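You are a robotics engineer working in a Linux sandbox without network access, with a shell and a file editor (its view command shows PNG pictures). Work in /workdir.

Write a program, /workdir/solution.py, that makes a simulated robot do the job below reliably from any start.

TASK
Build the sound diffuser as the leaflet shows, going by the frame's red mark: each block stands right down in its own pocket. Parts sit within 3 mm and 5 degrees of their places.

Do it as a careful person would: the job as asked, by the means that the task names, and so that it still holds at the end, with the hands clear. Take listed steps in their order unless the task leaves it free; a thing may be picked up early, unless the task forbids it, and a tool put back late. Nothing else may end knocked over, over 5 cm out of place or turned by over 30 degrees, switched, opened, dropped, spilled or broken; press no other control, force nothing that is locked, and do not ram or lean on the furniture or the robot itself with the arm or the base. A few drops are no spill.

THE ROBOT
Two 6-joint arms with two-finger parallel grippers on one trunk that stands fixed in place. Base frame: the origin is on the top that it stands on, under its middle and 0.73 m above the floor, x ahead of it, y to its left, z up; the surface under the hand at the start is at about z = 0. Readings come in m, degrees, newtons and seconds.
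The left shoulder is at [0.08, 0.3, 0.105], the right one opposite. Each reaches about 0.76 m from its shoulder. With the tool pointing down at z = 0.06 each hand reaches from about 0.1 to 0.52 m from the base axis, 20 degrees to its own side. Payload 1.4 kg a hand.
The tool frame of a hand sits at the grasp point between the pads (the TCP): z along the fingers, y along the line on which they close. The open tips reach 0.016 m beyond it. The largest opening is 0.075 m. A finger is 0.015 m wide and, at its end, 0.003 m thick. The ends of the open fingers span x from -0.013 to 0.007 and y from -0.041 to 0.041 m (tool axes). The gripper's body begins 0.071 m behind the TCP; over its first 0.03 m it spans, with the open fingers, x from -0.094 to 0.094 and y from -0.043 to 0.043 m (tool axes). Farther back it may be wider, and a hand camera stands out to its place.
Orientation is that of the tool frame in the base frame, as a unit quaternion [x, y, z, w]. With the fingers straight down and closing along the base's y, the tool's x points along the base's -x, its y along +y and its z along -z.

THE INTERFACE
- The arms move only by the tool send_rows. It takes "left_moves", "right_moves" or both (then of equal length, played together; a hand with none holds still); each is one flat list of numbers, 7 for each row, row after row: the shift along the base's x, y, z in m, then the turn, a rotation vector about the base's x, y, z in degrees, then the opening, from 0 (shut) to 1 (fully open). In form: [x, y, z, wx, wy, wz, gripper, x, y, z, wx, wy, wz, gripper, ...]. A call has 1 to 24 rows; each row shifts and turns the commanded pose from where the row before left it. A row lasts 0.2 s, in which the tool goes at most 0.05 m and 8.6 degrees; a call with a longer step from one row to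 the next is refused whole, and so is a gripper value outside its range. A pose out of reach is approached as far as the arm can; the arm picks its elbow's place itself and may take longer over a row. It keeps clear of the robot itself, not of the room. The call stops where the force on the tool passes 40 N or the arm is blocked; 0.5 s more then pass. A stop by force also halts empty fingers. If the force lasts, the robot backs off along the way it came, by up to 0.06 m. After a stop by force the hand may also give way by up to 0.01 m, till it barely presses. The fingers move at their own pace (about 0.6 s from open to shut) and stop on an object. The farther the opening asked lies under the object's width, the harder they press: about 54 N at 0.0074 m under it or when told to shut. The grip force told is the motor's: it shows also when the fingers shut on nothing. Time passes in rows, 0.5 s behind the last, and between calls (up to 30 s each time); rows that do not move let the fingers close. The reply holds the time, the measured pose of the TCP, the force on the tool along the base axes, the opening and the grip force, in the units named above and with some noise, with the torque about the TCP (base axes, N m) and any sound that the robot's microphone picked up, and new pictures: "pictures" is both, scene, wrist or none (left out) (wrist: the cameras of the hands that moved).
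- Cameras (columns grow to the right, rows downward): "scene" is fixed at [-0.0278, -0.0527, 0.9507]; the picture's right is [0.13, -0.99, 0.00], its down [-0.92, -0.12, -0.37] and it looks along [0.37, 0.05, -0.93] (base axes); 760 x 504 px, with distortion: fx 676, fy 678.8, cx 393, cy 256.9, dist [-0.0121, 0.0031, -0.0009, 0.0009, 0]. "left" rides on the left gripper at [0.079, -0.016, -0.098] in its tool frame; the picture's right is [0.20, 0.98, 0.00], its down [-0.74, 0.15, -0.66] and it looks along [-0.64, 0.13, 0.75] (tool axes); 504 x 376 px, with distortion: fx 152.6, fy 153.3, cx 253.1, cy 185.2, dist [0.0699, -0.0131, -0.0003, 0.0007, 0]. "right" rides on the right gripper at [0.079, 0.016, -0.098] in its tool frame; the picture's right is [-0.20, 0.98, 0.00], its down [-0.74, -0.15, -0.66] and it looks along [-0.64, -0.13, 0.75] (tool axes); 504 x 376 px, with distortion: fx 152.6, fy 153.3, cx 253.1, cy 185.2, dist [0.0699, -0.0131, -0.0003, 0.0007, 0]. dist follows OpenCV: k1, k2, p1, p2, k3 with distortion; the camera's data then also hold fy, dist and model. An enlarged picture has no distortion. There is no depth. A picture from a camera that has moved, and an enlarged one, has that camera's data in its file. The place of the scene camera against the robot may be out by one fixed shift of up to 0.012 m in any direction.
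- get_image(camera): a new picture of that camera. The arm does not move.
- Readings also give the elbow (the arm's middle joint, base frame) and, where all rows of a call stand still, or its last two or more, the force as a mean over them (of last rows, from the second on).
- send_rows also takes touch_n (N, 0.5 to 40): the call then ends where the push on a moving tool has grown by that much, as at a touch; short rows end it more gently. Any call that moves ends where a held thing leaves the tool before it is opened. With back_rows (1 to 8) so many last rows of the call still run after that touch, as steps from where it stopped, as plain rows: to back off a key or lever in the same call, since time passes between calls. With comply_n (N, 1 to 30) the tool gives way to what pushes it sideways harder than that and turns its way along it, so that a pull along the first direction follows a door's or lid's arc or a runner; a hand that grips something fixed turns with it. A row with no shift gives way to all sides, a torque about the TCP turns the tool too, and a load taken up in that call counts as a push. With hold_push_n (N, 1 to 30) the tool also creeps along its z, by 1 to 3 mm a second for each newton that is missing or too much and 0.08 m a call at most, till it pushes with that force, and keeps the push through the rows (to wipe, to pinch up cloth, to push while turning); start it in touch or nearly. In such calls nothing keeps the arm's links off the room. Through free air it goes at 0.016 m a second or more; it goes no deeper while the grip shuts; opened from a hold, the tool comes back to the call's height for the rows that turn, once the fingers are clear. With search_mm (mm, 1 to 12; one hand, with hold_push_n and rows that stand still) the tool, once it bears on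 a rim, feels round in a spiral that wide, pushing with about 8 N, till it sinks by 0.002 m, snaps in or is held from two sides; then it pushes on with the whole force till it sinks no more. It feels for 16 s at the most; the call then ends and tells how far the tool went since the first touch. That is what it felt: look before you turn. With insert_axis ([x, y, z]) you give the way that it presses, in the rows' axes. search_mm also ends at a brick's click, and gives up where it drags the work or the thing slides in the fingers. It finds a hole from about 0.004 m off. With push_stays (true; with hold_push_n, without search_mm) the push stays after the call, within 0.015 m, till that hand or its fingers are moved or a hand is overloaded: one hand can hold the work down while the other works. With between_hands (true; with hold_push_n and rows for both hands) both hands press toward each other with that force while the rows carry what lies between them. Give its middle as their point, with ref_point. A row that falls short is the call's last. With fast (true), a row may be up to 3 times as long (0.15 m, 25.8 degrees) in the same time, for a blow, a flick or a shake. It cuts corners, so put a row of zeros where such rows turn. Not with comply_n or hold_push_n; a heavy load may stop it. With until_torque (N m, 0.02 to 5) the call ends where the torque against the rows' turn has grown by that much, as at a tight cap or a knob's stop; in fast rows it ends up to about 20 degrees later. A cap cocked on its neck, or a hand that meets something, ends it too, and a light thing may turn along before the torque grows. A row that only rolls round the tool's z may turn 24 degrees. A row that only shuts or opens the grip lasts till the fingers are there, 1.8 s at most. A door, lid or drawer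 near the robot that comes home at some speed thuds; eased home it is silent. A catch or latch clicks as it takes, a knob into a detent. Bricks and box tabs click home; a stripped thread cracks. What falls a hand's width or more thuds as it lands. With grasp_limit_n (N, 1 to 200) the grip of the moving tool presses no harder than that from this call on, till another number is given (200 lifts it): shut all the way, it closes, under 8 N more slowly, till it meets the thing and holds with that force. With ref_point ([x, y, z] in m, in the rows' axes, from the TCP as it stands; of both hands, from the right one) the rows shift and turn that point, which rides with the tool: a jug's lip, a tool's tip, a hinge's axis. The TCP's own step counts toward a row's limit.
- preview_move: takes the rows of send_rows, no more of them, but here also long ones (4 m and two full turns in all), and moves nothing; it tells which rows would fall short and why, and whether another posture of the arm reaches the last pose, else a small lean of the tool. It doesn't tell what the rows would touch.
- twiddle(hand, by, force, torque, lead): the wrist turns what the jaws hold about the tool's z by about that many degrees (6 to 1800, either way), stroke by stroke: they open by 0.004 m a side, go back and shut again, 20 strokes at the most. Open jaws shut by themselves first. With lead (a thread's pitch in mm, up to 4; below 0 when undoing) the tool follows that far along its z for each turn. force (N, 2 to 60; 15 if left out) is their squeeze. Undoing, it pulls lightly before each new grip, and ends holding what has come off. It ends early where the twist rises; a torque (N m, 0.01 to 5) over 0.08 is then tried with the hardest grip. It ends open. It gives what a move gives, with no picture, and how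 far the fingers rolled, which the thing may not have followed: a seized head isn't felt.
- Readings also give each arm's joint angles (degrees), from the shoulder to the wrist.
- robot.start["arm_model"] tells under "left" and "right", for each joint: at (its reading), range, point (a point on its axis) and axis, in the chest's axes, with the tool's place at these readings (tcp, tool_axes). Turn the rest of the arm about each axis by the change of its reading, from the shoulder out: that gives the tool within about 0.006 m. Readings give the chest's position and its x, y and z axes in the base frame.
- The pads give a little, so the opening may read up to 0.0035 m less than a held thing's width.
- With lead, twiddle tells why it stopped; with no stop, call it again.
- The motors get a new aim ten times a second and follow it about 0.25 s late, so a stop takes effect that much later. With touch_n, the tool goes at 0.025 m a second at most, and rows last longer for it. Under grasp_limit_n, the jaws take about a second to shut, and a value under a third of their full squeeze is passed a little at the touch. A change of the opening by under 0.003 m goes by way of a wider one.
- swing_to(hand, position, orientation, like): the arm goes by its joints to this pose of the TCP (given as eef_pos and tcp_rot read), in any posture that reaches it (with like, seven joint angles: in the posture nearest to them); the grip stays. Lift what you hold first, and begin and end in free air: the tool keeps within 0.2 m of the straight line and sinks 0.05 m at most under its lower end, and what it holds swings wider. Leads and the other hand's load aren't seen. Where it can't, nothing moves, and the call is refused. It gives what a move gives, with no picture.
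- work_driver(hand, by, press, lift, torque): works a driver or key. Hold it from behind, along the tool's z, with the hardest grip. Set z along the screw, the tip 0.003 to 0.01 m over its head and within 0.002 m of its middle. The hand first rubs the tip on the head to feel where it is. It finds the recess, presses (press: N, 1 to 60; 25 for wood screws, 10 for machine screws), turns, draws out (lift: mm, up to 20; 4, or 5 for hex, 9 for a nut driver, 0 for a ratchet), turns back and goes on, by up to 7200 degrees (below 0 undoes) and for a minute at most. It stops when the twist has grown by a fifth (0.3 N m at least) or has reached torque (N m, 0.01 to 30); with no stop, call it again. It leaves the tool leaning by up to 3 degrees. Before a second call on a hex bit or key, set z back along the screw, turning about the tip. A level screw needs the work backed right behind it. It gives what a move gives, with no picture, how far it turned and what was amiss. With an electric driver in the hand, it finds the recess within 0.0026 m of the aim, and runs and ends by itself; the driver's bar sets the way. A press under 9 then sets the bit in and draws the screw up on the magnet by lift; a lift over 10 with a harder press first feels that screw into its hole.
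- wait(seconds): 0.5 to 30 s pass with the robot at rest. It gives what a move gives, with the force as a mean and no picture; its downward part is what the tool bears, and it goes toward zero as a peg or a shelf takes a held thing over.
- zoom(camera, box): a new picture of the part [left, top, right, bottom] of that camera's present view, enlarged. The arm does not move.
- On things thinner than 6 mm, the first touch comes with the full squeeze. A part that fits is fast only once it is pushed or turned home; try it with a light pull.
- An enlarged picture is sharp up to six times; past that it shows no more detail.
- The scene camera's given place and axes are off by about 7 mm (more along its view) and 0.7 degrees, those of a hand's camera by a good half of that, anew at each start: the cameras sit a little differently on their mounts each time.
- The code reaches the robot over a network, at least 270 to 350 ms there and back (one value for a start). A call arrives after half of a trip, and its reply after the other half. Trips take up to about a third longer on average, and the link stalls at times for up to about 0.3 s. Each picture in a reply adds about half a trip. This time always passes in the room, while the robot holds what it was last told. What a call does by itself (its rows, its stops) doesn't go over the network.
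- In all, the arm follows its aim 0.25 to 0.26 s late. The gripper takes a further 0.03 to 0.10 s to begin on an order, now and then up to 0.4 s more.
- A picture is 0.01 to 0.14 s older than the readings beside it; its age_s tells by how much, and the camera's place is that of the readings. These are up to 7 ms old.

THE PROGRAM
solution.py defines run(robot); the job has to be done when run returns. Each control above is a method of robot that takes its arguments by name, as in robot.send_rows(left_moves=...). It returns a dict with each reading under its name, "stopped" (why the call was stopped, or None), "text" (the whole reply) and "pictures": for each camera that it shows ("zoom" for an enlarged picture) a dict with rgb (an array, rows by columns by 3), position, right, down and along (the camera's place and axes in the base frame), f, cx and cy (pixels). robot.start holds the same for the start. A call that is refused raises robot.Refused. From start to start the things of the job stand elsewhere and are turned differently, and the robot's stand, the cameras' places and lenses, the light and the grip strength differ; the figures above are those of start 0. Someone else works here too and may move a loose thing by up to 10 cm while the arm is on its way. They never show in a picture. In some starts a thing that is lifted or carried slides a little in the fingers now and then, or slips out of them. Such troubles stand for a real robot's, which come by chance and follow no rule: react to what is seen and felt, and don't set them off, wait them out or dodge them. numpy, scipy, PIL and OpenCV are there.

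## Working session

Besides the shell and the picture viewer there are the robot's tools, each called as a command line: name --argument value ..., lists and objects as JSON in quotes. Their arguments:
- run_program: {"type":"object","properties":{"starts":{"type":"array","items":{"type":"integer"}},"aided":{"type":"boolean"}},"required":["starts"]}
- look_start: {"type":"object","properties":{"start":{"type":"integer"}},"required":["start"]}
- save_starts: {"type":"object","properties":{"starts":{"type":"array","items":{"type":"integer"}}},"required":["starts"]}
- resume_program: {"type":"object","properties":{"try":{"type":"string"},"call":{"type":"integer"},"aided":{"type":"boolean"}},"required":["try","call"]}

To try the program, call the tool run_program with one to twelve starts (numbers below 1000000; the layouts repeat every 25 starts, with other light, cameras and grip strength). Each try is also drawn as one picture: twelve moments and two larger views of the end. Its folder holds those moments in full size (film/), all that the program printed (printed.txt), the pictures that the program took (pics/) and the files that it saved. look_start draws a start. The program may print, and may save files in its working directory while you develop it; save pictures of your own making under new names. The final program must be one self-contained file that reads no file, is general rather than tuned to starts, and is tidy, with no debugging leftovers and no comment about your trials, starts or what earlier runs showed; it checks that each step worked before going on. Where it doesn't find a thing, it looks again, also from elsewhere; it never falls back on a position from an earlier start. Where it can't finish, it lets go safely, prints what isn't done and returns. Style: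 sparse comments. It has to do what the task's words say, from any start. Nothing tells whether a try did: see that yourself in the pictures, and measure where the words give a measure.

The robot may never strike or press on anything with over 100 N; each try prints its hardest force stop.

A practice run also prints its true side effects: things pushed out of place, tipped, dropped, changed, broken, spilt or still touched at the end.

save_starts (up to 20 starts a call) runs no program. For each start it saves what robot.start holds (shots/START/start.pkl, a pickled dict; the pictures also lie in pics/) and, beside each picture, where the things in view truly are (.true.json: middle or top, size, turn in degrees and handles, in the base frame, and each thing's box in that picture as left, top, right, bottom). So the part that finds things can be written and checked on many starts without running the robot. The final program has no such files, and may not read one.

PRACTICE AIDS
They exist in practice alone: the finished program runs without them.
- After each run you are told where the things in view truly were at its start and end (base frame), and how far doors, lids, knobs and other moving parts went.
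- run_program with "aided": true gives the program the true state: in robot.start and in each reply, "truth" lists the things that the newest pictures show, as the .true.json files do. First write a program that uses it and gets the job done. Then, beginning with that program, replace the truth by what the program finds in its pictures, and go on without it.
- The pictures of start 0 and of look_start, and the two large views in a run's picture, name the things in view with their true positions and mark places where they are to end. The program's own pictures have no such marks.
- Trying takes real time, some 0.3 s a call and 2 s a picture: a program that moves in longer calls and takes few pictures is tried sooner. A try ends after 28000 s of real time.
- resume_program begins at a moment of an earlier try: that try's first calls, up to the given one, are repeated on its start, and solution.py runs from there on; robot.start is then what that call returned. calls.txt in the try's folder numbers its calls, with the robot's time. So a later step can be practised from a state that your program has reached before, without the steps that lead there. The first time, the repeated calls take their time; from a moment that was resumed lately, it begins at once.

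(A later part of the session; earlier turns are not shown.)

```bash
cd /workdir; sed -n '/^PICK/,$p' runs/011_start5/log.txt | cut -c1-420 | head -130
```

```text
PICK right b1 [170.0, 91.0, 15.0] lean 0 q [74.0, 43.0, 68.0, 70.0, -4.0, -6.0] cost 0.2 cpu 14
  #30 t90 r 12    tcp [170.0, 84.0, 94.0] miss [0.7, -2.3, 2.6] F [0.7, 1.4, 0.8] gap 0.055 
  #31 look r f 301 drift [-0.4, -1.8, -0.4]
      see b1 True 0.87 [-3.1, -1.4, 0.6] [0.4, 0.1, -2.1]
      see frame True 0.94 [-2.2, -1.8, 0.2] [0.0, 0.0, 0.3]
  #32 t92 r 4    tcp [169.0, 89.0, 59.0] miss [0.5, 2.4, -2.6] F [1.2, 3.3, 0.4] gap 0.055 
  #33 look r f 604 drift [-0.4, -1.5, -0.7]
      see frame None 0.94 [0.0, -0.0, 0.0] [-0.0, -0.0, 0.0]
  #34 t95 r 3 {'touch_n': 12}   tcp [169.0, 89.0, 43.0] miss [0.2, 2.4, 1.8] F [2.2, 4.1, 1.0] gap 0.055 
  #35 t96 r 2 {'touch_n': 12}   tcp [168.0, 86.0, 30.0] miss [-0.7, -0.1, -2.0] F [1.0, 1.1, -0.5] gap 0.055 
  #36 t97 r 3    tcp [168.0, 86.0, 30.0] miss [-0.2, -0.1, 0.0] F [0.3, 1.0, 0.8] gap 0.041 
PLACE (1, 3) q [45.0, 35.0, 76.0, 69.0, -3.0, -44.0] cost 1.7
  #37 t101 r 14    tcp [350.0, -48.0, 84.0] miss [-1.0, -0.1, -1.6] F [1.2, 2.0, -0.2] gap 0.041 foot [-0.69, -0.32, 33.59] tilt [0.3, -0.0] yaw -0.4
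  #38 look r f 407 drift [-0.3, -1.4, -0.6]
      see b1 True 0.91 [0.5, 1.5, 1.3] [0.2, 0.3, -0.6]
      see frame True 0.92 [-0.7, -2.1, 0.5] [0.1, -0.3, -0.1]
    => foot [-0.0, 2.08, 34.44] tilt [0.9, -0.1] yaw -0.7 held [-7.0, -0.5, 13.6]
  #39 t103 r 2    tcp [349.0, -47.0, 74.0] miss [-0.3, 2.4, 0.3] F [-1.6, -3.4, -0.8] gap 0.041 foot [-0.39, 2.68, 24.42] tilt [0.3, -0.3] yaw 0.3
  #40 t104 r 2    tcp [350.0, -50.0, 69.0] miss [0.1, -0.6, 0.6] F [2.7, 1.3, -0.7] gap 0.041 foot [0.04, -0.42, 19.72] tilt [0.3, -0.3] yaw 0.1
  #41 look r f 409 drift [-0.8, -1.5, -0.4]
      see b1 True 0.9 [0.0, 0.0, -0.1] [0.0, 0.0, -0.0]
      see frame True 0.92 [1.7, -1.2, -1.5] [-0.2, 0.1, -0.1]
    => foot [-2.76, -2.28, 20.56] tilt [0.1, -0.7] yaw 0.3 held [-7.0, -0.6, 13.6]
  #42 t106 r 2    tcp [351.0, -49.0, 71.0] miss [0.5, 0.5, 3.8] F [-0.5, -1.6, -0.3] gap 0.041 foot [0.95, 0.67, 21.99] tilt [-0.8, -0.5] yaw -0.2
  #43 t107 r 2    tcp [352.0, -50.0, 67.0] miss [1.1, -0.1, -0.3] F [-3.2, -3.3, -1.7] gap 0.041 foot [1.18, -0.17, 17.75] tilt [0.0, 0.0] yaw -0.2
  #44 t108 r 2    tcp [351.0, -49.0, 64.0] miss [0.1, 0.4, -1.3] F [-0.4, -0.2, -0.2] gap 0.041 foot [0.14, 0.37, 15.46] tilt [-0.1, 0.1] yaw 0.1
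  #45 t110 r 3 {'touch_n': 8} stopped in row 2 (right hand): the force on the tool changed by as much as was asked; the   tcp [351.0, -48.0, 61.0] miss [0.1, 1.5, 14.6] F [0.0, 0.0, -0.8] gap 0.041 foot [-0.06, 1.43, 11.66] tilt [0.0, -0.1] yaw 0.3
  #46 look r f 401 drift [-0.4, -1.5, -0.9]
      see b1 True 0.89 [-0.0, 0.0, -0.0] [0.1, 0.1, 0.0]
      see frame True 0.92 [-0.5, -1.3, 0.6] [0.1, -0.3, -0.1]
      see b7 True 0.51 [1.2, 0.6, -0.1] [-0.1, 0.0, 0.1]
    => foot [0.76, 0.21, 9.64] tilt [0.3, 0.3] yaw 0.1 held [-7.1, -0.6, 13.7]
  #47 t129 r 3 {'hold_push_n': 10, 'search_mm': 4, 'insert_axis': [0, 0, -1]}  time: 128.7
left_eef_pos: [0.2947, 0.3606, 0.2689]
left_tcp_rot: [-0.127, 0.958, 0.033, 0.256]
left_ft_force: [-0.6, 0.4, -0.1]
left_mean force: [0.03, 0.13, 0.12]
left_ft_torque: [-0.04, 0.0, -0.02]
left_finger_gap: 0.075
left_gripper_force: 0.0
left_joint angles: [-14.4, -15.3, 0.0, 85.4, 79.9, 90.3, 0.7]
left_elbow: [0.0119, 0.2879, 0.36]
right_eef_pos: [0.3449, -0.0432, 0.0452]
right_tcp_rot:  tcp [352.0, -49.0, 49.0] miss [0.3, 0.8, -10.0] F [-1.3, -0.6, 9.3] gap 0.041 foot [1.41, 1.47, -0.29] tilt [-0.1, -0.4] yaw -0.4
  #48 look r f 403 drift [-0.0, -1.6, -0.5]
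      see b1 True 0.89 [-0.0, 0.1, -0.1] [0.1, 0.0, -0.0]
      see frame True 0.92 [0.7, -0.7, -1.3] [-0.2, -0.3, -0.1]
    => foot [0.56, -0.23, 0.41] tilt [0.0, -0.6] yaw -0.3 held [-7.3, -0.5, 13.8]
  #49 t131 r 3    tcp [354.0, -49.0, 50.0] miss [3.7, 2.0, 0.7] F [0.5, 0.7, 9.5] gap 0.0491 foot [4.54, 1.7, 1.21] tilt [-0.5, -0.6] yaw -0.5
  #50 t133 r 7    tcp [355.0, -49.0, 80.0] miss [0.0, -0.2, -20.9] F [-1.3, -1.0, 0.9] gap 0.0491 
  #51 look r f 339 drift [-0.2, -1.9, -0.5]
      see frame True 0.93 [-0.6, -1.6, 1.0] [0.1, 0.1, 0.1]
      see b1 True 0.93 [0.8, 0.7, -4.5] [1.7, 0.3, -0.6]
SEATED b1 False [0.9, 0.5, -4.5] [0.3, -1.8]
FORGET b1 [352.0, -43.0, 31.0]
!! Trouble in place the block is not where it was put
PRINT short block: the block is not where it was put
  #52 t135 r 3    tcp [356.0, -48.0, 77.0] miss [0.2, 2.0, -0.5] F [-0.7, -0.6, -0.8] gap 0.0551 
  #53 t138 r 8    tcp [355.0, -48.0, 135.0] miss [-0.4, -0.2, -2.5] F [0.5, 0.2, 0.3] gap 0.0551 
SEARCH [ 0.35161434 -0.04279648  0.03094695]
  #55 t146 r 34    tcp [350.0, -71.0, 160.0] miss [1.5, 1.5, 2.5] F [0.3, -0.1, -0.4] gap 0.0551 
  #56 look r f 318 drift [1.0, 0.2, -0.2]
      see frame True 0.93 [-0.6, -1.8, 0.9] [0.1, 0.1, -0.1]
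  #59 t162 r 61    tcp [382.0, -107.0, 168.0] miss [-1.6, -1.5, 0.0] F [0.3, 0.5, 0.7] gap 0.0551 
  #60 look r f 345 drift [1.0, -1.7, -0.7]
      see frame True 0.76 [-0.5, 0.5, -0.3] [-0.0, 0.1, -0.0]
FOUND 15 leaflets [[535.0, 12.0], [469.0, 538.0]]
  #62 t173 r 34    tcp [251.0, -122.0, 199.0] miss [-2.1, 2.1, 1.2] F [-0.4, -0.7, 0.7] gap 0.0551 
  #63 look r f 324 drift [1.1, 0.6, 0.8]
      see frame True 0.85 [1.8, -0.1, 0.2] [0.1, -0.2, -0.1]
FOUND 15 leaflets [[535.0, 12.0], [469.0, 538.0]]
  #64 t178 r 6    tcp [340.0, -182.0, 187.0] miss [-0.9, -0.9, -3.1] F [-1.0, 1.1, 0.3] gap 0.0551 
  #65 look r f 324 drift [0.5, 0.5, 0.6]
      see frame True 0.81 [1.9, 1.3, -0.6] [-0.1, -0.2, -0.1]
      see b5 True 0.99 [-3.3, -11.9, 0.1] [0.0, 0.1, -0.2]
FOUND 15 leaflets [[535.0, 12.0], [469.0, 538.0]]
  #66 t185 r 8    tcp [343.0, 6.0, 255.0] miss [-1.5, 0.3, 1.2] F [-0.3, -1.5, -2.3] gap 0.0551 
  #67 look r f 463 drift [1.1, 0.5, 0.3]
      see frame True 0.96 [-1.6, 0.2, 1.0] [0.1, 0.2, 0.1]
FOUND 15 leaflets [[535.0, 12.0], [469.0, 538.0]]
  #68 t193 r 6    tcp [373.0, -88.0, 254.0] miss [0.1, -1.4, -1.6] F [0.4, 0.5, -0.3] gap 0.0551 
  #69 look r f 435 drift [0.4, 0.6, 0.8]
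      see frame True 0.92 [0.7, 0.1, 0.3] [0.0, -0.1, -0.1]
FOUND 15 leaflets [[535.0, 12.0], [469.0, 538.0]]
  #70 t201 r 6    tcp [480.0, -85.0, 189.0] miss [-1.8, 0.2, 2.2] F [-1.2, -0.6, -0.8] gap 0.0551 
  #71 look r f 307 drift [0.8, 0.4, 0.6]
      see frame True 0.89 [0.8, -0.6, 1.1] [-0.0, 0.1, -0.0]
FOUND 15 leaflets [[535.0, 12.0], [469.0, 538.0]]
  #73 t219 r 39    tcp [411.0, -37.0, 372.0] miss [0.5, -1.6, -5.1] F [-1.4, -0.4, -3.4] gap 0.0551 
  #74 look r f 429 drift [1.4, -1.4, -0.5]
      see frame True 0.9 [0.7, -0.3, 0.1] [0.0, -0.0, 0.1]
      see b4 True 0.87 [-4.5, -0.9, 0.0] [-0.0, 0.0, 0.2]
      see b1 False 0.25 [0.0, -0.0, -0.0] [0.0, -0.0, 0.0]
      see b1 False 0.2 [0.0, 0.0, -0.0] [0.0, -0.0, 0.0]
      see b1 True 0.66 [-2.1, -1.3, 0.1] [-0.0, 0.0, 0.1]
FOUND 16 leaflets [[535.0, 12.0], [469.0, 538.0]]
PICK right b0 [114.0, -88.0, 15.0] lean 0 q [75.0, 1.0, 125.0, 54.0, -4.0, 1.0] cost 0.2 cpu 54
  #75 t232 r 17    tcp [112.0, -91.0, 95.0] miss [-0.7, 1.5, 3.2] F [0.2, 0.6, 0.3] gap 0.0551 
  #76 look r f 308 drift [-0.4, -1.3, -0.0]
      see frame None 0.9 [0.0, -0.0, 0.0] [0.0, -0.0, -0.0]
  #77 t235 r 4    tcp [113.0, -91.0, 63.0] miss [0.5, 1.9, 1.5] F [-0.5, -0.1, 0.7] gap 0.0551 
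  #78 look r f 638 drift [-0.7, -1.6, -0.1]
      see frame None 0.9 [-0.0, -0.0, 0.0] [-0.0, -0.0, -0.0]
  #79 t237 r 3 {'touch_n': 12}   tcp [112.0, -91.0, 42.0] miss [-0.0, 1.6, 0.3] F [-0.4, 0.3, 0.0] gap 0.0551 
  #80 t238 r 2 {'touch_n': 12}   tcp [112.0, -93.0, 30.0] miss [-0.2, -0.5, -1.4] F [-0.6, 1.2, 0.6] gap 0.0551 
  #81 t240 r 3    tcp [112.0, -93.0, 31.0] miss [0.1, -0.1, 0.1] F [-0.7, 0.1, 0.0] gap 0.0412 
PLACE (1, 3) q [38.0, 35.0, 76.0, 70.0, -3.0, 39.0] cost 1.7
  #82 t243 r 15    tcp [345.0, -44.0, 86.0] miss [-0.2, 0.2, -1.8] F [-1.7, -0.4, -1.6] gap 0.0412 foot [-0.72, -0.53, 34.6] tilt [-0.0, -0.2] yaw 0.1
  #83 look r f 409 drift [-0.3, -0.1, -0.2]
      see b0 True 0.91 [1.8, -0.9, 1.0] [-0.3, -0.7, -0.0]
      see frame True 0.97 [-0.5, -1.1, 0.6] [-0.0, 0.2, -0.3]
      see b4 True 0.94 [5.7, 0.3, -0.2] [0.0, 0.0, -0.0]
    => foot [1.89, 0.59, 34.51] tilt [-0.6, 0.1] yaw 0.2 held [-7.2, -0.8, 14.6]
  #84 t245 r 2    tcp [345.0, -42.0, 77.0] miss [1.2, 0.3, 3.0] F [1.0, 1.3, 1.3] gap 0.0412 foot [1.24, 0.45, 27.15] tilt [-0.3, -0.2] yaw -0.0
  #85 t246 r 2    tcp [344.0, -43.0, 76.0] miss [0.4, -0.1, 7.2] F [-2.6, -1.8, 2.7] gap 0.0412 foot [0.77, 0.2, 26.47] tilt [-1.0, -0.5] yaw 0.2
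  #86 look r f 405 drift [-0.4, 0.0, -0.1]
      see b0 True 0.89 [-0.0, 0.0, -0.1] [0.0, 0.2, 0.4]
      see frame True 0.96 [-0.9, -0.2, 0.2] [0.1, 0.1, -0.1]
    => foot [0.73, -0.41, 26.64] tilt [-0.8, -0.5] yaw 0.3 held [-7.2, -0.7, 14.7]
  #87 t248 r 2    tcp [345.0, -43.0, 76.0] miss [1.3, -0.6, 7.9] F [-2.5, -1.8, 5.6] gap 0.0412 foot [1.4, -0.45, 26.04] tilt [-0.5, -0.4] yaw 0.1
  #88 t250 r 2    tcp [344.0, -42.0, 76.0] miss [-0.0, 0.9, 7.7] F [1.8, 0.5, 12.8] gap 0.0412 foot [0.15, 1.09, 25.83] tilt [-0.5, -0.4] yaw 0.1
  #89 t251 r 2    tcp [344.0, -42.0, 76.0] miss [0.2, 0.3, 7.3] F [1.1, -0.2, 13.6] gap 0.0412 foot [0.47, 0.54, 25.47] tilt [-0.7, -0.5] yaw -0.1
  #90 t252 r 2    tcp [344.0, -42.0, 75.0] miss [-0.1, 0.8, 6.8] F [1.5, 0.3, 17.1] gap 0.0412 foot [-0.08, 0.98, 24.87] tilt [-0.2, -0.4] yaw -0.0
  #91 t253 r 2    tcp [344.0, -43.0, 75.0] miss [0.4, 0.2, 6.5] F [0.3, -0.6, 18.0] gap 0.0412 foot [0.41, 0.3, 24.59] tilt [-0.2, -0.3] yaw -0.0
  #92 t255 r 3 {'touch_n': 8} stopped in row 2 (right hand): the force on the tool changed by as much as was asked; the   tcp [342.0, -44.0, 78.0] miss [-1.0, -1.1, 30.3] F [0.3, 0.8, 0.9] gap 0.0412 foot [-1.11, -0.92, 27.36] tilt [-0.5, -0.8] yaw -0.2
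  #93 look r f 413 drift [0.7, 1.0, -0.4]
      see b0 True 0.9 [0.0, -0.0, -0.0] [-0.1, -0.0, 0.0]
      see frame True 0.96 [-0.9, 0.4, 0.3] [0.1, 0.1, 0.0]
    => foot [-0.32, -0.51, 26.85] tilt [-0.6, -0.8] yaw -0.2 held [-7.3, -0.8, 14.7]
  #94 t273 r 3 {'hold_push_n': 10, 'search_mm': 4, 'insert_axis': [0, 0, -1]}  time: 273.0
```

```bash
cd /workdir && wc -l src/*.py dev.py && cat src/kin.py src/model.py
```

```text
   82 src/debug.py
  136 src/find.py
  423 src/job.py
  148 src/kin.py
  151 src/model.py
  112 src/move.py
   37 src/p4.py
   23 src/p5.py
   23 src/p6.py
  262 src/plan.py
  264 src/see.py
  193 src/world.py
   44 dev.py
 1898 total
import math

import cv2
import numpy as np
from scipy.spatial import KDTree
from scipy.spatial.transform import Rotation

RAD = math.pi / 180
HANDS = ("left", "right")
X, Y, Z = range(3)
RANDOM = np.random.default_rng(0)


# ---------------------------------------------------------------- poses

def pose(R=None, p=(0, 0, 0)):
    R, p = np.eye(3) if R is None else R, np.asarray(p)
    T = np.zeros((R.shape[:-2] or p.shape[:-1]) + (4, 4))
    T[..., :3, :3], T[..., :3, 3], T[..., 3, 3] = R, p, 1
    return T


def inv(T):
    return pose(T[:3, :3].T, -T[:3, :3].T @ T[:3, 3])


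def apply(T, pts):
    return np.asarray(pts) @ T[:3, :3].T + T[:3, 3]


def rot(v):
    return cv2.Rodrigues(np.asarray(v, float))[0]


def rotvec(R):
    v = np.array([R[2, 1] - R[1, 2], R[0, 2] - R[2, 0], R[1, 0] - R[0, 1]]) / 2
    sine, cosine = np.linalg.norm(v), (R[0, 0] + R[1, 1] + R[2, 2] - 1) / 2
    if cosine < -0.9:
        return Rotation.from_matrix(R[:3, :3]).as_rotvec()
    return v * math.atan2(sine, cosine) / max(sine, 1e-15)


def turns(axis, angle):
    """Rotations about the x, y or z axis, for one angle or an array of them."""
    i, j = (axis + 1) % 3, (axis + 2) % 3
    R = np.zeros(np.shape(angle) + (3, 3))
    R[..., axis, axis] = 1
    R[..., i, i] = R[..., j, j] = np.cos(angle)
    R[..., j, i] = np.sin(angle)
    R[..., i, j] = -R[..., j, i]
    return R


def shifted(T, d):
    return pose(T[:3, :3], T[:3, 3] + d)


def nudged(T, x, about=None):
    """T turned by x[:3] about its own origin, or the given point, and shifted by x[3:]."""
    about = T[:3, 3] if about is None else about
    R = rot(x[:3])
    return pose(R @ T[:3, :3], R @ (T[:3, 3] - about) + about + x[3:])


def nudge_all(T, xs):
    out = np.tile(T, (len(xs), 1, 1))
    out[:, :3, :3] = Rotation.from_rotvec(xs[:, :3]).as_matrix() @ T[:3, :3]
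    out[:, :3, 3] += xs[:, 3:]
    return out


def yaw_of(T):
    return math.atan2(T[1, 0], T[0, 0])


def wrap(a, period=2 * math.pi):
    return (a + period / 2) % period - period / 2


def tool_axes(yaw, lean):
    """Fingers down, closing across the heading yaw, the tips leaning ahead by lean."""
    return turns(Z, yaw) @ turns(Y, math.pi - lean)


def blend(A, B, t):
    return pose(rot(t * rotvec(B[:3, :3] @ A[:3, :3].T)) @ A[:3, :3], A[:3, 3] + t * (B[:3, 3] - A[:3, 3]))


def apart(A, B):
    return np.linalg.norm(A[:3, 3] - B[:3, 3]), np.linalg.norm(rotvec(A[:3, :3] @ B[:3, :3].T))


# ---------------------------------------------------------------- arm kinematics

class Kinematics:
    """Joints: base yaw, three pitches, the wrist's side tilt and its roll."""
    LOW = np.array([-140, -88, 2, -88, -88, -118]) * RAD
    HIGH = np.array([140, 118, 175, 88, 88, 118]) * RAD

    def __init__(self, model, chest):
        pts = np.array(model["point"]) + chest
        at = np.array(model["at"]) * RAD
        axes = np.array(model["tool_axes"])
        self.base = pts[0, :2]
        self.offset = np.linalg.norm(pts[1, :2] - self.base)
        self.height = pts[1, 2]
        self.upper = np.linalg.norm(pts[3] - pts[1])
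        fore = pts[4] - pts[3]
        self.fore = np.linalg.norm(fore)
        self.bend = math.acos(fore[2] / self.fore) - at[1] - at[3]
        side = np.array(model["axis"][5])
        wrist = pts[5] + side * ((pts[6] - pts[5]) @ side)
        self.neck = np.linalg.norm(wrist - pts[4])
        self.tcp = axes @ (np.array(model["tcp"]) + chest - wrist) * [1, 0, 1]

    def links(self, q):
        """Shoulder, elbow, the forearm's end and the wrist's centre."""
        angles = np.cumsum(q[..., :4] * [0, 1, 1, 1], -1) + [0, 0, self.bend, 0]
        lengths = np.array([0, self.upper, self.fore, self.neck])
        r = self.offset + np.cumsum(lengths * np.sin(angles), -1)
        z = self.height + np.cumsum(lengths * np.cos(angles), -1)
        return np.stack([self.base[0] + r * np.cos(q[..., :1]), self.base[1] + r * np.sin(q[..., :1]), z], -1)

    def forward(self, q):
        R = turns(Z, q[..., 0]) @ turns(Y, q[..., 1:4].sum(-1)) @ turns(X, q[..., 4]) @ turns(Z, q[..., 5])
        return pose(R, self.links(q)[..., 3, :] + R @ self.tcp)

    def inverse(self, T):
        """Out of reach, the elbow comes out straight."""
        R = T[:3, :3]
        w = T[:3, 3] - R @ self.tcp
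        dx, dy = w[0] - self.base[0], w[1] - self.base[1]
        yaw = math.atan2(dy, dx)
        M = turns(Z, -yaw) @ R
        pitch = math.atan2(M[0, 2], M[2, 2]) % (2 * math.pi)
        r = math.hypot(dx, dy) - self.offset - self.neck * math.sin(pitch)
        z = w[2] - self.height - self.neck * math.cos(pitch)
        c = (r * r + z * z - self.upper ** 2 - self.fore ** 2) / (2 * self.upper * self.fore)
        c = min(1, max(-1, c))
        elbow = math.acos(c)
        lift = math.atan2(r, z) - math.atan2(self.fore * math.sin(elbow), self.upper + self.fore * c)
        elbow -= self.bend
        return np.array([yaw, lift, elbow, pitch - lift - elbow,
                         -math.asin(min(1, max(-1, M[1, 2]))), math.atan2(M[1, 0], M[1, 1])])

    def room(self, q):
        """The least room that any joint has left; the elbow is kept from straightening."""
        return min((q - self.LOW).min(), (self.HIGH - q).min(), q[2] + self.bend - 12 * RAD)


# ---------------------------------------------------------------- the parts

SIDE, ROUNDING = 0.042, 0.0015
LENGTHS = (0.030, 0.055, 0.080, 0.105)
NAMES = ("short", "medium", "long", "extra long")
CREAM, TEAL, ORANGE, BROWN, BLACK, RED, STRIP, PAPER, TABLE = range(9)
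# The leaflet's view from above: the far row first, left to right, the red mark nearest.
PATTERN = ((ORANGE, CREAM, BROWN, TEAL),
           (BROWN, TEAL, ORANGE, CREAM),
           (CREAM, BROWN, TEAL, ORANGE),
           (TEAL, ORANGE, CREAM, BROWN))
PITCH, WALL, INNER, OUTER = 0.0465, 0.003, 0.0915, 0.1035
FLOOR, RIM, MARK = 0.020, 0.032, 0.0465
AXES = np.eye(3)


class Shape:
    """Solid boxes, and points on edges and faces with the colour that each should show."""

    def __init__(self, boxes, edges, faces):
        self.boxes = np.array(boxes, float)
        self.at, self.along, self.n1, self.n2, self.colour, self.crease, self.line = map(np.array, zip(*edges))
        self.face_at, self.face_normal, self.face_colour = map(np.array, zip(*faces))
        self.points = np.r_[self.at, self.face_at]
        self.bounds = np.array([self.boxes[:, 0].min(0), self.boxes[:, 1].max(0)])
        self.radius = np.linalg.norm(self.boxes, axis=2).max()


def block_shape(kind, spacing):
    half = np.array([SIDE, SIDE, LENGTHS[kind]]) / 2
    edges, faces, line = [], [], 0
    for k in range(3):
        a, b = AXES[k - 1], AXES[k - 2]
        n = max(2, round(2 * half[k] / spacing))
        for s, t in ((1, 1), (1, -1), (-1, 1), (-1, -1)):
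            line += 1
            for u in (np.arange(n) + 0.5) / n * 2 - 1:
                edges.append(((s * a + t * b + 0.9 * u * AXES[k]) * half, AXES[k], s * a, t * b, kind, True, line))
            for side in (1, -1):
                faces.append(((0.55 * (s * a + t * b) + side * AXES[k]) * half, side * AXES[k], kind))
    return Shape([[-half, half]], edges, faces)


def frame_shape(per_pocket):
    """The origin is on the table under the middle; the red mark is on the -x side."""
    up = AXES[2]
    boxes, edges, faces, line = [[[-OUTER, -OUTER, 0], [OUTER, OUTER, FLOOR]]], [], [], 0
    steps = ((np.arange(per_pocket) + 0.5) / per_pocket - 0.5) * 0.8
    spots = [(j - 1.5 + t) * PITCH for j in range(4) for t in steps]
    for a, b in ((AXES[0], AXES[1]), (AXES[1], AXES[0])):
        for k in (-1, 0, 1):
            middle, half = a * k * PITCH, a * WALL / 2 + b * INNER
            boxes.append([middle - half, middle + half + up * RIM])
            for s in (1, -1):
                for z, n2 in ((RIM, up), (FLOOR, -up)):
                    line += 1
                    edges += [(middle + a * s * WALL / 2 + b * t + up * z, b, a * s, n2, STRIP, False, line)
                              for t in spots]
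        for s in (1, -1):
            middle, half = a * s * (INNER + OUTER) / 2, a * (OUTER - INNER) / 2 + b * OUTER
            boxes.append([middle - half, middle + half + up * RIM])
            line += 2
            for t in spots:
                marked = a[0] * s < 0 and abs(t) < MARK
                edges.append((a * s * OUTER + b * t + up * RIM, b, a * s, up, RED if marked else BLACK, False, line))
                edges.append((a * s * OUTER + b * t, b, a * s, -up, BLACK, False, line - 1))
                faces.append((middle + b * t + up * RIM, up, RED if marked else BLACK))
    faces += [(np.array([(i - 1.5) * PITCH, (j - 1.5) * PITCH, FLOOR]), up, BLACK)
              for i in range(4) for j in range(4)]
    return Shape(boxes, edges, faces)


# A leaflet and its stand: x out of its back, z up its face from the middle of its lower edge.
LEAFLET, LEAFLET_LEAN = np.array([[0, -0.21, 0], [0.15, 0.21, 0.297]]), 30 * RAD


def pocket_pose(row, col):
    """Where the block of this pocket stands, in the frame's axes."""
    return pose(None, [(1.5 - row) * PITCH, (1.5 - col) * PITCH, FLOOR + LENGTHS[PATTERN[row][col]] / 2])


def hidden_by(boxes, T, eye, pts):
    """Which points have one of the boxes between them and the eye."""
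    p = (pts - T[:3, 3]) @ T[:3, :3]
    ray = (eye - T[:3, 3]) @ T[:3, :3] - p
    ray = np.where(np.abs(ray) < 1e-9, 1e-9, ray)[:, None]
    a = (boxes[:, 0] + 2e-4 - p[:, None]) / ray
    b = (boxes[:, 1] - 2e-4 - p[:, None]) / ray
    enter, leave = np.minimum(a, b).max(2), np.maximum(a, b).min(2)
    return ((enter < leave) & (leave > 0) & (enter < 1)).any(1)


# ---------------------------------------------------------------- the hand's shape, in tool axes

OPENING, FINGER_BACK = 0.075, 0.007
# A finger's cross-sections in mm: z, the edge that faces away from the camera, the thickness.
FINGER = np.array([[16, -7.2, 2.1], [8, -14.4, 3.8], [0, -20.8, 4.6], [-10, -27.3, 6.3], [-20, -33.9, 10.2],
                   [-30, -41.2, 14.5], [-40, -62, 18], [-56, -99, 24], [-71, -99, 24]]) / 1000


def finger_corners(gap, side):
    return np.array([[x, side * (gap / 2 + y), z] for z, front, thick in FINGER
                     for x in (front, FINGER_BACK) for y in (0, thick)])


def fingers_shape():
    """The outline of the open fingers as the hand's camera sees them."""
    x, y, z = AXES
    edges, faces = [], []
    for side in (1, -1):
        corners = finger_corners(OPENING + 0.001, side).reshape(-1, 4, 3)[:6]
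        for line, (nodes, out) in enumerate(((corners[:, 0], -side * y), (corners[:, 3], side * y))):
            for a, b in zip(nodes, nodes[1:]):
                edges += [(a + t * (b - a), (b - a) / np.linalg.norm(b - a), x - z + out, z - x + out, BLACK, False,
                           3 * (side + 1) + line) for t in (0.17, 0.5, 0.83)]
        edges += [(corners[0, 2:].mean(0), y, x, z - x / 2, BLACK, False, 3 * (side + 1) + 2)] * 2
        faces += [((c[0] + c[3]) / 2, x, BLACK) for c in corners[1:]]
    return Shape([[-0.04 * np.ones(3), -0.04 * np.ones(3)]], edges, faces)


FRAME, FINGERS = 4, 5
FINE = [block_shape(k, 0.004) for k in range(4)] + [frame_shape(5), fingers_shape()]
COARSE = [block_shape(k, 0.012) for k in range(4)] + [frame_shape(2), fingers_shape()]


def hand_points(hand, gap):
    """Points on the hand's skin, each with a radius."""
    pts = []
    for z in (0.016, 0.01, 0.004, -0.003, -0.01, -0.018, -0.026, -0.034, -0.042, -0.049, -0.056, -0.07):
        front, thick = (np.interp(-z, -FINGER[:, 0], FINGER[:, k]) for k in (1, 2))
        for x in np.linspace(front, FINGER_BACK, 2 if z > -0.02 else 3 if z > -0.05 else 6):
            pts += [(x, s * (gap / 2 + y), z, 0) for s in (1, -1) for y in (0, thick + 0.001)]
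    pts += [(x, y, -0.083, 0.012) for x in (-0.086, -0.058, -0.031, -0.004) for y in (-0.033, 0, 0.033)]
    pts += [(-0.05, 0, -0.105, 0.042), (-0.044, 0, -0.145, 0.034)]
    y = -0.018 if hand == "left" else 0.018
    pts += [(0.089, y, -0.109, 0.018)] + [(0.089 - t, y * (1 - 7 * t), -0.109 - 0.13 * t, 0.008) for t in (0.03, 0.06)]
    return np.array(pts)


def block_points(kind):
    half = np.array([SIDE, SIDE, LENGTHS[kind]]) / 2
    return np.r_[COARSE[kind].at, CORNERS * half]


def box_distance(pts, T, box):
    """Signed distances of points from a box."""
    d = np.abs((pts - T[:3, 3]) @ T[:3, :3] - (box[0] + box[1]) / 2) - (box[1] - box[0]) / 2
    return np.sqrt((np.maximum(d, 0) ** 2).sum(-1)) + np.minimum(d.max(-1), 0)
```

```bash
cd /workdir && cat src/see.py
```

```text
# ---------------------------------------------------------------- pictures

TURNS = 8
# Log colours as brightness, red against green and green against blue; and weighted for finding edges.
TONES = np.array([[1 / 3, 1 / 3, 1 / 3], [1, -1, 0], [0, 1, -1]], np.float32)
EDGE_MIX = np.array([[0.33, 0.45, 0.22], [1.2, -1.2, 0], [0, 0.7, -0.7]], np.float32)
# Each material's tones against the table's, lit and shaded, with their spread.
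MATERIALS = {CREAM: [((0.3, -0.06, -0.04), (0.25, 0.04, 0.06)), ((-0.35, 0.02, 0.06), (0.35, 0.05, 0.08))],
             TEAL: [((-0.26, -0.7, -0.3), (0.3, 0.12, 0.08)), ((-0.8, -0.6, -0.22), (0.4, 0.15, 0.08))],
             ORANGE: [((-0.2, 0.35, 0.3), (0.3, 0.06, 0.11)), ((-0.66, 0.4, 0.47), (0.4, 0.06, 0.12))],
             BROWN: [((-0.55, 0.1, -0.08), (0.3, 0.04, 0.08)), ((-1.0, 0.17, 0.04), (0.35, 0.045, 0.1))],
             BLACK: [((-0.5, -0.12, -0.25), (0.3, 0.05, 0.07)), ((-1.1, -0.07, -0.18), (0.3, 0.06, 0.08))],
             RED: [((-0.23, 0.79, -0.22), (0.3, 0.15, 0.1))],
             PAPER: [((0.4, -0.13, -0.23), (0.25, 0.04, 0.05))],
             TABLE: [((-0.05, 0, 0), (0.3, 0.03, 0.05))]}


def spread(degrees, mm):
    return np.r_[np.broadcast_to(degrees, 3) * RAD, np.broadcast_to(mm, 3) / 1000]


FIT_FLOOR = np.diag(spread(0.08, 0.12) ** 2)


def camera_pose(pic):
    axes = np.c_[pic["right"], pic["down"], pic["along"]]
    return pose(Rotation.from_matrix(axes).as_matrix(), pic["position"])


def log_colours(rgb):
    return np.log(cv2.GaussianBlur(np.asarray(rgb, np.float32), (0, 0), 0.9) + 12)


def table_tint(rgb):
    """The tint of the wooden table in a wide picture."""
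    tones = log_colours(rgb).reshape(-1, 3) @ TONES[1:].T
    tint = np.array([0.22, 0.37])
    for width in (0.15, 0.08, 0.06):
        wood = (np.abs(tones - tint) < [0.8 * width, width]).all(1)
        if wood.any():
            tint = np.median(tones[wood], 0)
    return tint


def home_in(score, starts, step, tolerance, rounds=7):
    """A random search for the best nudge, ever narrower and stricter."""
    xs = starts
    for k in range(rounds):
        best = xs[np.argsort(-score(xs, tolerance * 0.7 ** k))[:8]]
        xs = np.r_[best, np.repeat(best, 16, 0) + RANDOM.normal(size=(16 * len(best), 6)) * step * 0.7 ** k]
    return best[0]


class Picture:
    """An undistorted picture; T is the camera's pose as far as it is known."""

    def __init__(self, pic, camera, tint, reading=None, tool=None, gap=None):
        self.camera, self.reading = camera, reading
        self.told = self.T = camera_pose(pic)
        self.f, self.centre = pic["f"], np.array([pic["cx"], pic["cy"]])
        rgb = np.asarray(pic["rgb"], np.uint8)
        self.size = np.array(rgb.shape[1::-1])
        usable = np.ones(rgb.shape[:2], np.uint8)
        if pic.get("dist") is not None:
            lens = np.array([[self.f, 0, pic["cx"]], [0, pic.get("fy", self.f), pic["cy"]], [0, 0, 1]])
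            ideal = lens.copy()
            ideal[1, 1] = self.f
            maps = cv2.initUndistortRectifyMap(lens, np.array(pic["dist"], float), None, ideal,
                                               rgb.shape[1::-1], cv2.CV_32FC1)
            rgb = cv2.remap(rgb, *maps, cv2.INTER_CUBIC, borderMode=cv2.BORDER_REPLICATE)
            usable = cv2.remap(usable, *maps, cv2.INTER_NEAREST)
        self.rgb = rgb
        self.inside = cv2.erode(usable, np.ones((5, 5), np.uint8), borderValue=0) > 0
        self.usable = self.inside if tool is None else self.inside & ~self.hand_mask(self.T @ tool, gap)
        self.linear = cv2.GaussianBlur((rgb.astype(np.float32) / 255) ** 2.2, (0, 0), 0.7)
        self.log = log_colours(rgb)
        self.colours = self.colour_maps(tint)
        self.edge_maps = {}

    def hand_mask(self, tool, gap):
        mask = np.zeros(self.size[::-1], np.uint8)
        parts = [finger_corners(gap, s)[k:k + 8] for s in (1, -1) for k in range(0, 4 * len(FINGER) - 4, 4)]
        parts.append(CORNERS * [0.052, 0.064, 0.02] + [-0.046, 0, -0.085])
        parts.append(CORNERS * [0.03, 0.03, 0.03] + [-0.044, 0, -0.12])
        for part in parts:
            px = self.project(apply(tool, part))[0]
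            cv2.fillConvexPoly(mask, cv2.convexHull(np.clip(px, -5e3, 5e3).astype(np.int32)), 1)
        return cv2.distanceTransform(1 - mask, cv2.DIST_L2, 3) < 0.02 * self.f

    def colour_maps(self, tint):
        """How much each pixel looks like each material, from 0 to 1, at half the size."""
        tones = self.log[::2, ::2] @ TONES.T - np.r_[0, tint].astype(np.float32)
        wood = (np.abs(tones[..., 1:]) < [0.035, 0.06]).all(2)
        tones[..., 0] -= np.median(tones[wood, 0]) if wood.mean() > 0.04 else np.percentile(tones[..., 0], 90) - 0.2
        maps = np.zeros((TABLE + 1,) + wood.shape, np.float32)
        for material, kinds in MATERIALS.items():
            off = np.min([(((tones - np.float32(mean)) / np.float32(sigma)) ** 2).sum(2) for mean, sigma in kinds], 0)
            maps[material] = 1 / (1 + (off / 7) ** 2)
        return maps

    def project(self, pts):
        """Pixels and depths of points of the base frame."""
        c = (pts - self.T[:3, 3]) @ self.T[:3, :3]
        depth = np.maximum(c[..., 2], 1e-3)
        return c[..., :2] * (self.f / depth[..., None]) + self.centre, depth

    def cells(self, px):
        px = np.clip(px + 0.5, 0, self.size - 1).astype(np.int32)
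        return px[..., 1], px[..., 0]

    def colour_at(self, pts, colour, held=False):
        """How much the points look like the colour, and whether they are in view."""
        rows, cols = self.cells(self.project(pts)[0])
        return self.colours[colour, rows // 2, cols // 2], (self.inside if held else self.usable)[rows, cols]

    def flow(self, px, depth, direction):
        """How a point's pixel moves when the point goes along the direction."""
        d = direction @ self.T[:3, :3]
        return (self.f * d[..., :2] - (px - self.centre) * d[..., 2:]) / depth[..., None]

    def edges(self, level):
        """Edge strength from 0 to 255 for each direction, widened by about 2 ** level pixels."""
        if level not in self.edge_maps:
            maps = self.edges(0) if level else self.sharp_edges()
            width = 2 ** level + 1 if level else 3
            maps = [cv2.dilate(m, np.ones((width, width), np.uint8)) for m in maps]
            self.edge_maps[level] = np.array([cv2.GaussianBlur(m, (0, 0), 0.3 * width) for m in maps] if level else maps)
        return self.edge_maps[level]

    def sharp_edges(self):
        mix = cv2.transform(self.log, EDGE_MIX)
        gx, gy = cv2.Sobel(mix, -1, 1, 0) / 8, cv2.Sobel(mix, -1, 0, 1) / 8
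        xx, yy, xy = (cv2.GaussianBlur(m.sum(2), (0, 0), 0.7) for m in (gx * gx, gy * gy, gx * gy))
        span = np.hypot(xx - yy, 2 * xy) + 1e-9
        size = np.sqrt(span)
        ridge = size / cv2.dilate(size, np.ones((3, 3), np.uint8))
        strength = np.clip((size - cv2.blur(size, (9, 9)) / 2) / 0.02 - 0.3, 0, 1) * ridge ** 2
        agree = [((yy - xx) * math.cos(a) - 2 * xy * math.sin(a)) / span for a in np.arange(TURNS) * 2 * math.pi / TURNS]
        return [(255 * strength * np.clip(3 * a - 1.6, 0, 1)).astype(np.uint8) for a in agree]

    def unhidden(self, pts, solids):
        clear = np.ones(len(pts), bool)
        for boxes, T in solids:
            clear[clear] = ~hidden_by(boxes, T, self.T[:3, 3], pts[clear])
        return clear

    def match(self, shape, poses, tolerance, clear=True, held=False):
        """For many poses at once: how well edges and colours bear each out, and how much of it shows."""
        R, p, n = poses[:, :3, :3].transpose(0, 2, 1), poses[:, None, :3, 3], len(shape.at)
        clear = np.broadcast_to(clear, len(shape.points))
        eye = (self.T[:3, 3] - p) @ poses[:, :3, :3]
        front1, front2 = ((eye @ m.T)[:, 0] > (m * shape.at).sum(1) for m in (shape.n1, shape.n2))
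        px, depth = self.project(shape.at @ R + p)
        cells = self.cells(px)
        tangent = self.flow(px, depth, shape.along @ R)
        turn = np.rint(np.arctan2(tangent[..., 1], tangent[..., 0]) * TURNS / math.pi).astype(int) % TURNS
        weight = (front1 ^ front2) + 0.4 * (front1 & front2 & shape.crease)
        weight *= np.sqrt(np.abs(tangent).sum(2) * depth / self.f).clip(0, 1)
        seen = weight * (self.inside if held else self.usable)[cells] * clear[:n]
        scale = self.f * (seen / depth).sum() / (seen.sum() + 1e-9)
        level = int(np.clip(round(math.log2(tolerance * scale + 1e-9)), 0, 5))
        edge = (self.edges(level)[(turn,) + cells] * seen).sum(1) / 255 / (seen.sum(1) + 1e-9)
        like, in_view = self.colour_at(shape.face_at @ R + p, shape.face_colour, held)
        facing = (eye @ shape.face_normal.T)[:, 0] - (shape.face_normal * shape.face_at).sum(1)
        faces = np.clip(facing / np.linalg.norm(eye, axis=2), 0, 1) * in_view * clear[n:]
        colour = (like * faces).sum(1) / (faces.sum(1) + 1e-3)
        return edge * colour, seen.sum(1) / (weight.sum(1) + 1e-9)

    def judge(self, kind, T, solids, held=False):
        shape = FINE[kind]
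        score, shown = self.match(shape, T[None], 0.0012, self.unhidden(apply(T, shape.points), solids), held)
        return score[0], shown[0]

    def fit(self, kind, T, doubt, solids, held=False):
        """The nudge of T that fits the picture best within the doubt, and what the edges tell of it."""
        shape, prior, x = COARSE[kind], np.linalg.inv(doubt), np.zeros(6)
        sigma = np.sqrt(np.diag(doubt))
        loose = max(sigma[3:].max(), sigma[:3].max() * shape.radius)
        if loose * self.f / np.linalg.norm(T[:3, 3] - self.T[:3, 3]) > 1.2:
            clear = self.unhidden(apply(T, shape.points), solids)

            def score(xs, tolerance):
                good, shown = self.match(shape, nudge_all(T, xs), tolerance, clear, held)
                return good * np.minimum(1, 0.5 + 2 * shown) - 0.003 * (xs @ prior * xs).sum(1)

            starts = RANDOM.multivariate_normal(x, 1.7 * doubt, int(np.clip(loose * 1e5, 200, 3000)))
            x = home_in(score, np.r_[[x], starts], np.minimum(0.6 * sigma, spread(2.5, 7)), min(loose, 0.01))
        for reach in (4, 3, 2, 1.5, 1.5):
            S = nudged(T, x)
            rows, offset, weight, line = self.measure(kind, S, solids + [(FINE[kind].boxes, S)], reach, held)
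            w = weight / (1 + (offset / (0.4 * reach)) ** 2) ** 1.5
            w /= 0.4 ** 2 * np.maximum(1, np.bincount(line, weight)[line] / 3)
            H = rows.T * w @ rows
            H, g = np.split(np.linalg.solve(np.eye(6) + H @ FIT_FLOOR, np.c_[H, rows.T @ (w * offset)]), [6], 1)
            pull = g[:, 0] + H @ x
            x = np.linalg.solve(prior + H, pull)
        return x, H, pull

    def measure(self, kind, T, solids, reach, held):
        """Finds the shape's edges near where they are expected: how they move with a nudge, and how far off they are."""
        shape = FINE[kind]
        eye = apply(inv(T), self.T[:3, 3]) - shape.at
        eye /= np.linalg.norm(eye, axis=1)[:, None]
        f1, f2 = (eye * shape.n1).sum(1), (eye * shape.n2).sum(1)
        outline = (f1 * f2 < 0) & (np.maximum(f1, f2) > 0.03)
        crease = (np.minimum(f1, f2) > 0.12) & shape.crease
        # A rounded edge shows where the line of sight grazes it; a crease shows at its middle.
        a, b = (np.where(outline, np.abs(f), 1)[:, None] for f in (f2, f1))
        inset = shape.n1 + shape.n2 - (a * shape.n1 + b * shape.n2) / (np.hypot(a, b) + 1e-9)
        pts = apply(T, shape.at - ROUNDING * shape.crease[:, None] * inset)
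        px, depth = self.project(pts)
        i = np.flatnonzero((outline | crease) & (self.inside if held else self.usable)[self.cells(px)] & (depth > 0.02))
        i = i[self.unhidden(apply(T, shape.at[i]), solids)]
        if len(i) < 4:
            return np.zeros((0, 6)), np.zeros(0), np.zeros(0), np.zeros(0, int)
        pts, px, depth = pts[i], px[i], depth[i]
        tangent = self.flow(px, depth, shape.along[i] @ T[:3, :3].T)
        length = np.linalg.norm(tangent, axis=1)
        tangent /= length[:, None] + 1e-9
        normal = tangent[:, ::-1] * [1, -1]
        outward = self.flow(px, depth, (shape.n1[i] + shape.n2[i]) @ T[:3, :3].T)
        normal *= np.where((outward * normal).sum(1) < 0, -1, 1)[:, None]

        steps = np.arange(-2 * math.ceil(reach) - 14, 2 * math.ceil(reach) + 15) / 2
        line = px[:, None] + normal[:, None] * steps[:, None]

        def profile(image):
            return sum(cv2.remap(image, (line + k * tangent[:, None]).astype(np.float32), None, cv2.INTER_LINEAR,
                                 borderMode=cv2.BORDER_REPLICATE) for k in (-1.5, 0, 1.5)) / 3

        logs, linear = profile(self.log), profile(self.linear)
        change = (logs[:, 2:] - logs[:, :-2]) @ EDGE_MIX.T
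        size = np.linalg.norm(change, axis=2)
        colour = shape.colour[i]
        size[(colour == STRIP)[:, None] & (change[..., 0] > 0)] = 0
        size[(colour == BLACK)[:, None] & (change[..., 0] < 0)] = 0
        peak = np.zeros_like(size)
        peak[:, 1:-1] = size[:, 1:-1] * (size[:, 1:-1] >= np.maximum(size[:, :-2], size[:, 2:]))
        peak[:, np.abs(steps[1:-1]) > reach + 0.5] = 0
        merit = peak / (peak + 0.08) * np.exp(-0.5 * (steps[1:-1] / (0.7 * reach)) ** 2)
        k = np.clip(merit.argmax(1), 4, size.shape[1] - 5)
        rows = np.arange(len(i))[:, None]
        strength = peak[rows[:, 0], k]

        # The edge lies where the light, not its logarithm, changes fastest.
        near = k[:, None] + np.arange(-4, 5)
        slope = (linear[:, 2:] - linear[:, :-2])[rows, near]
        scale = linear[rows, near + 1].mean(1, keepdims=True) + 0.004
        slope = (slope * slope[:, 4:5] / scale ** 2).sum(2)
        j = slope[:, 1:-1].argmax(1)[:, None] + 1
        before, top, after = slope[rows, j + [-1, 0, 1]].T
        offset = steps[1:-1][near[rows, j][:, 0]] + 0.25 * np.clip(
            (before - after) / np.minimum(before - 2 * top + after, -1e-12), -1, 1)

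        width = ROUNDING * self.f / depth
        mass = size ** 2 * (np.abs(steps[1:-1] - offset[:, None]) < (1.5 + width)[:, None]) + 1e-12
        offset = np.where(outline[i], offset, mass @ steps[1:-1] / mass.sum(1))

        weight = np.clip(strength / 0.04 - 0.4, 0, 1) * np.where(outline[i], 1, 0.6 / (1 + (width / 1.5) ** 2))
        weight *= np.minimum(1, length * 0.004 / 3) * np.where(self.usable[self.cells(px)] | (kind == FINGERS), 1, 0.25)
        pull = np.c_[normal * self.f, -(normal * (px - self.centre)).sum(1)] / depth[:, None] @ self.T[:3, :3].T
        return np.c_[np.cross(pts - T[:3, 3], pull), pull], offset, weight, shape.line[i]
```

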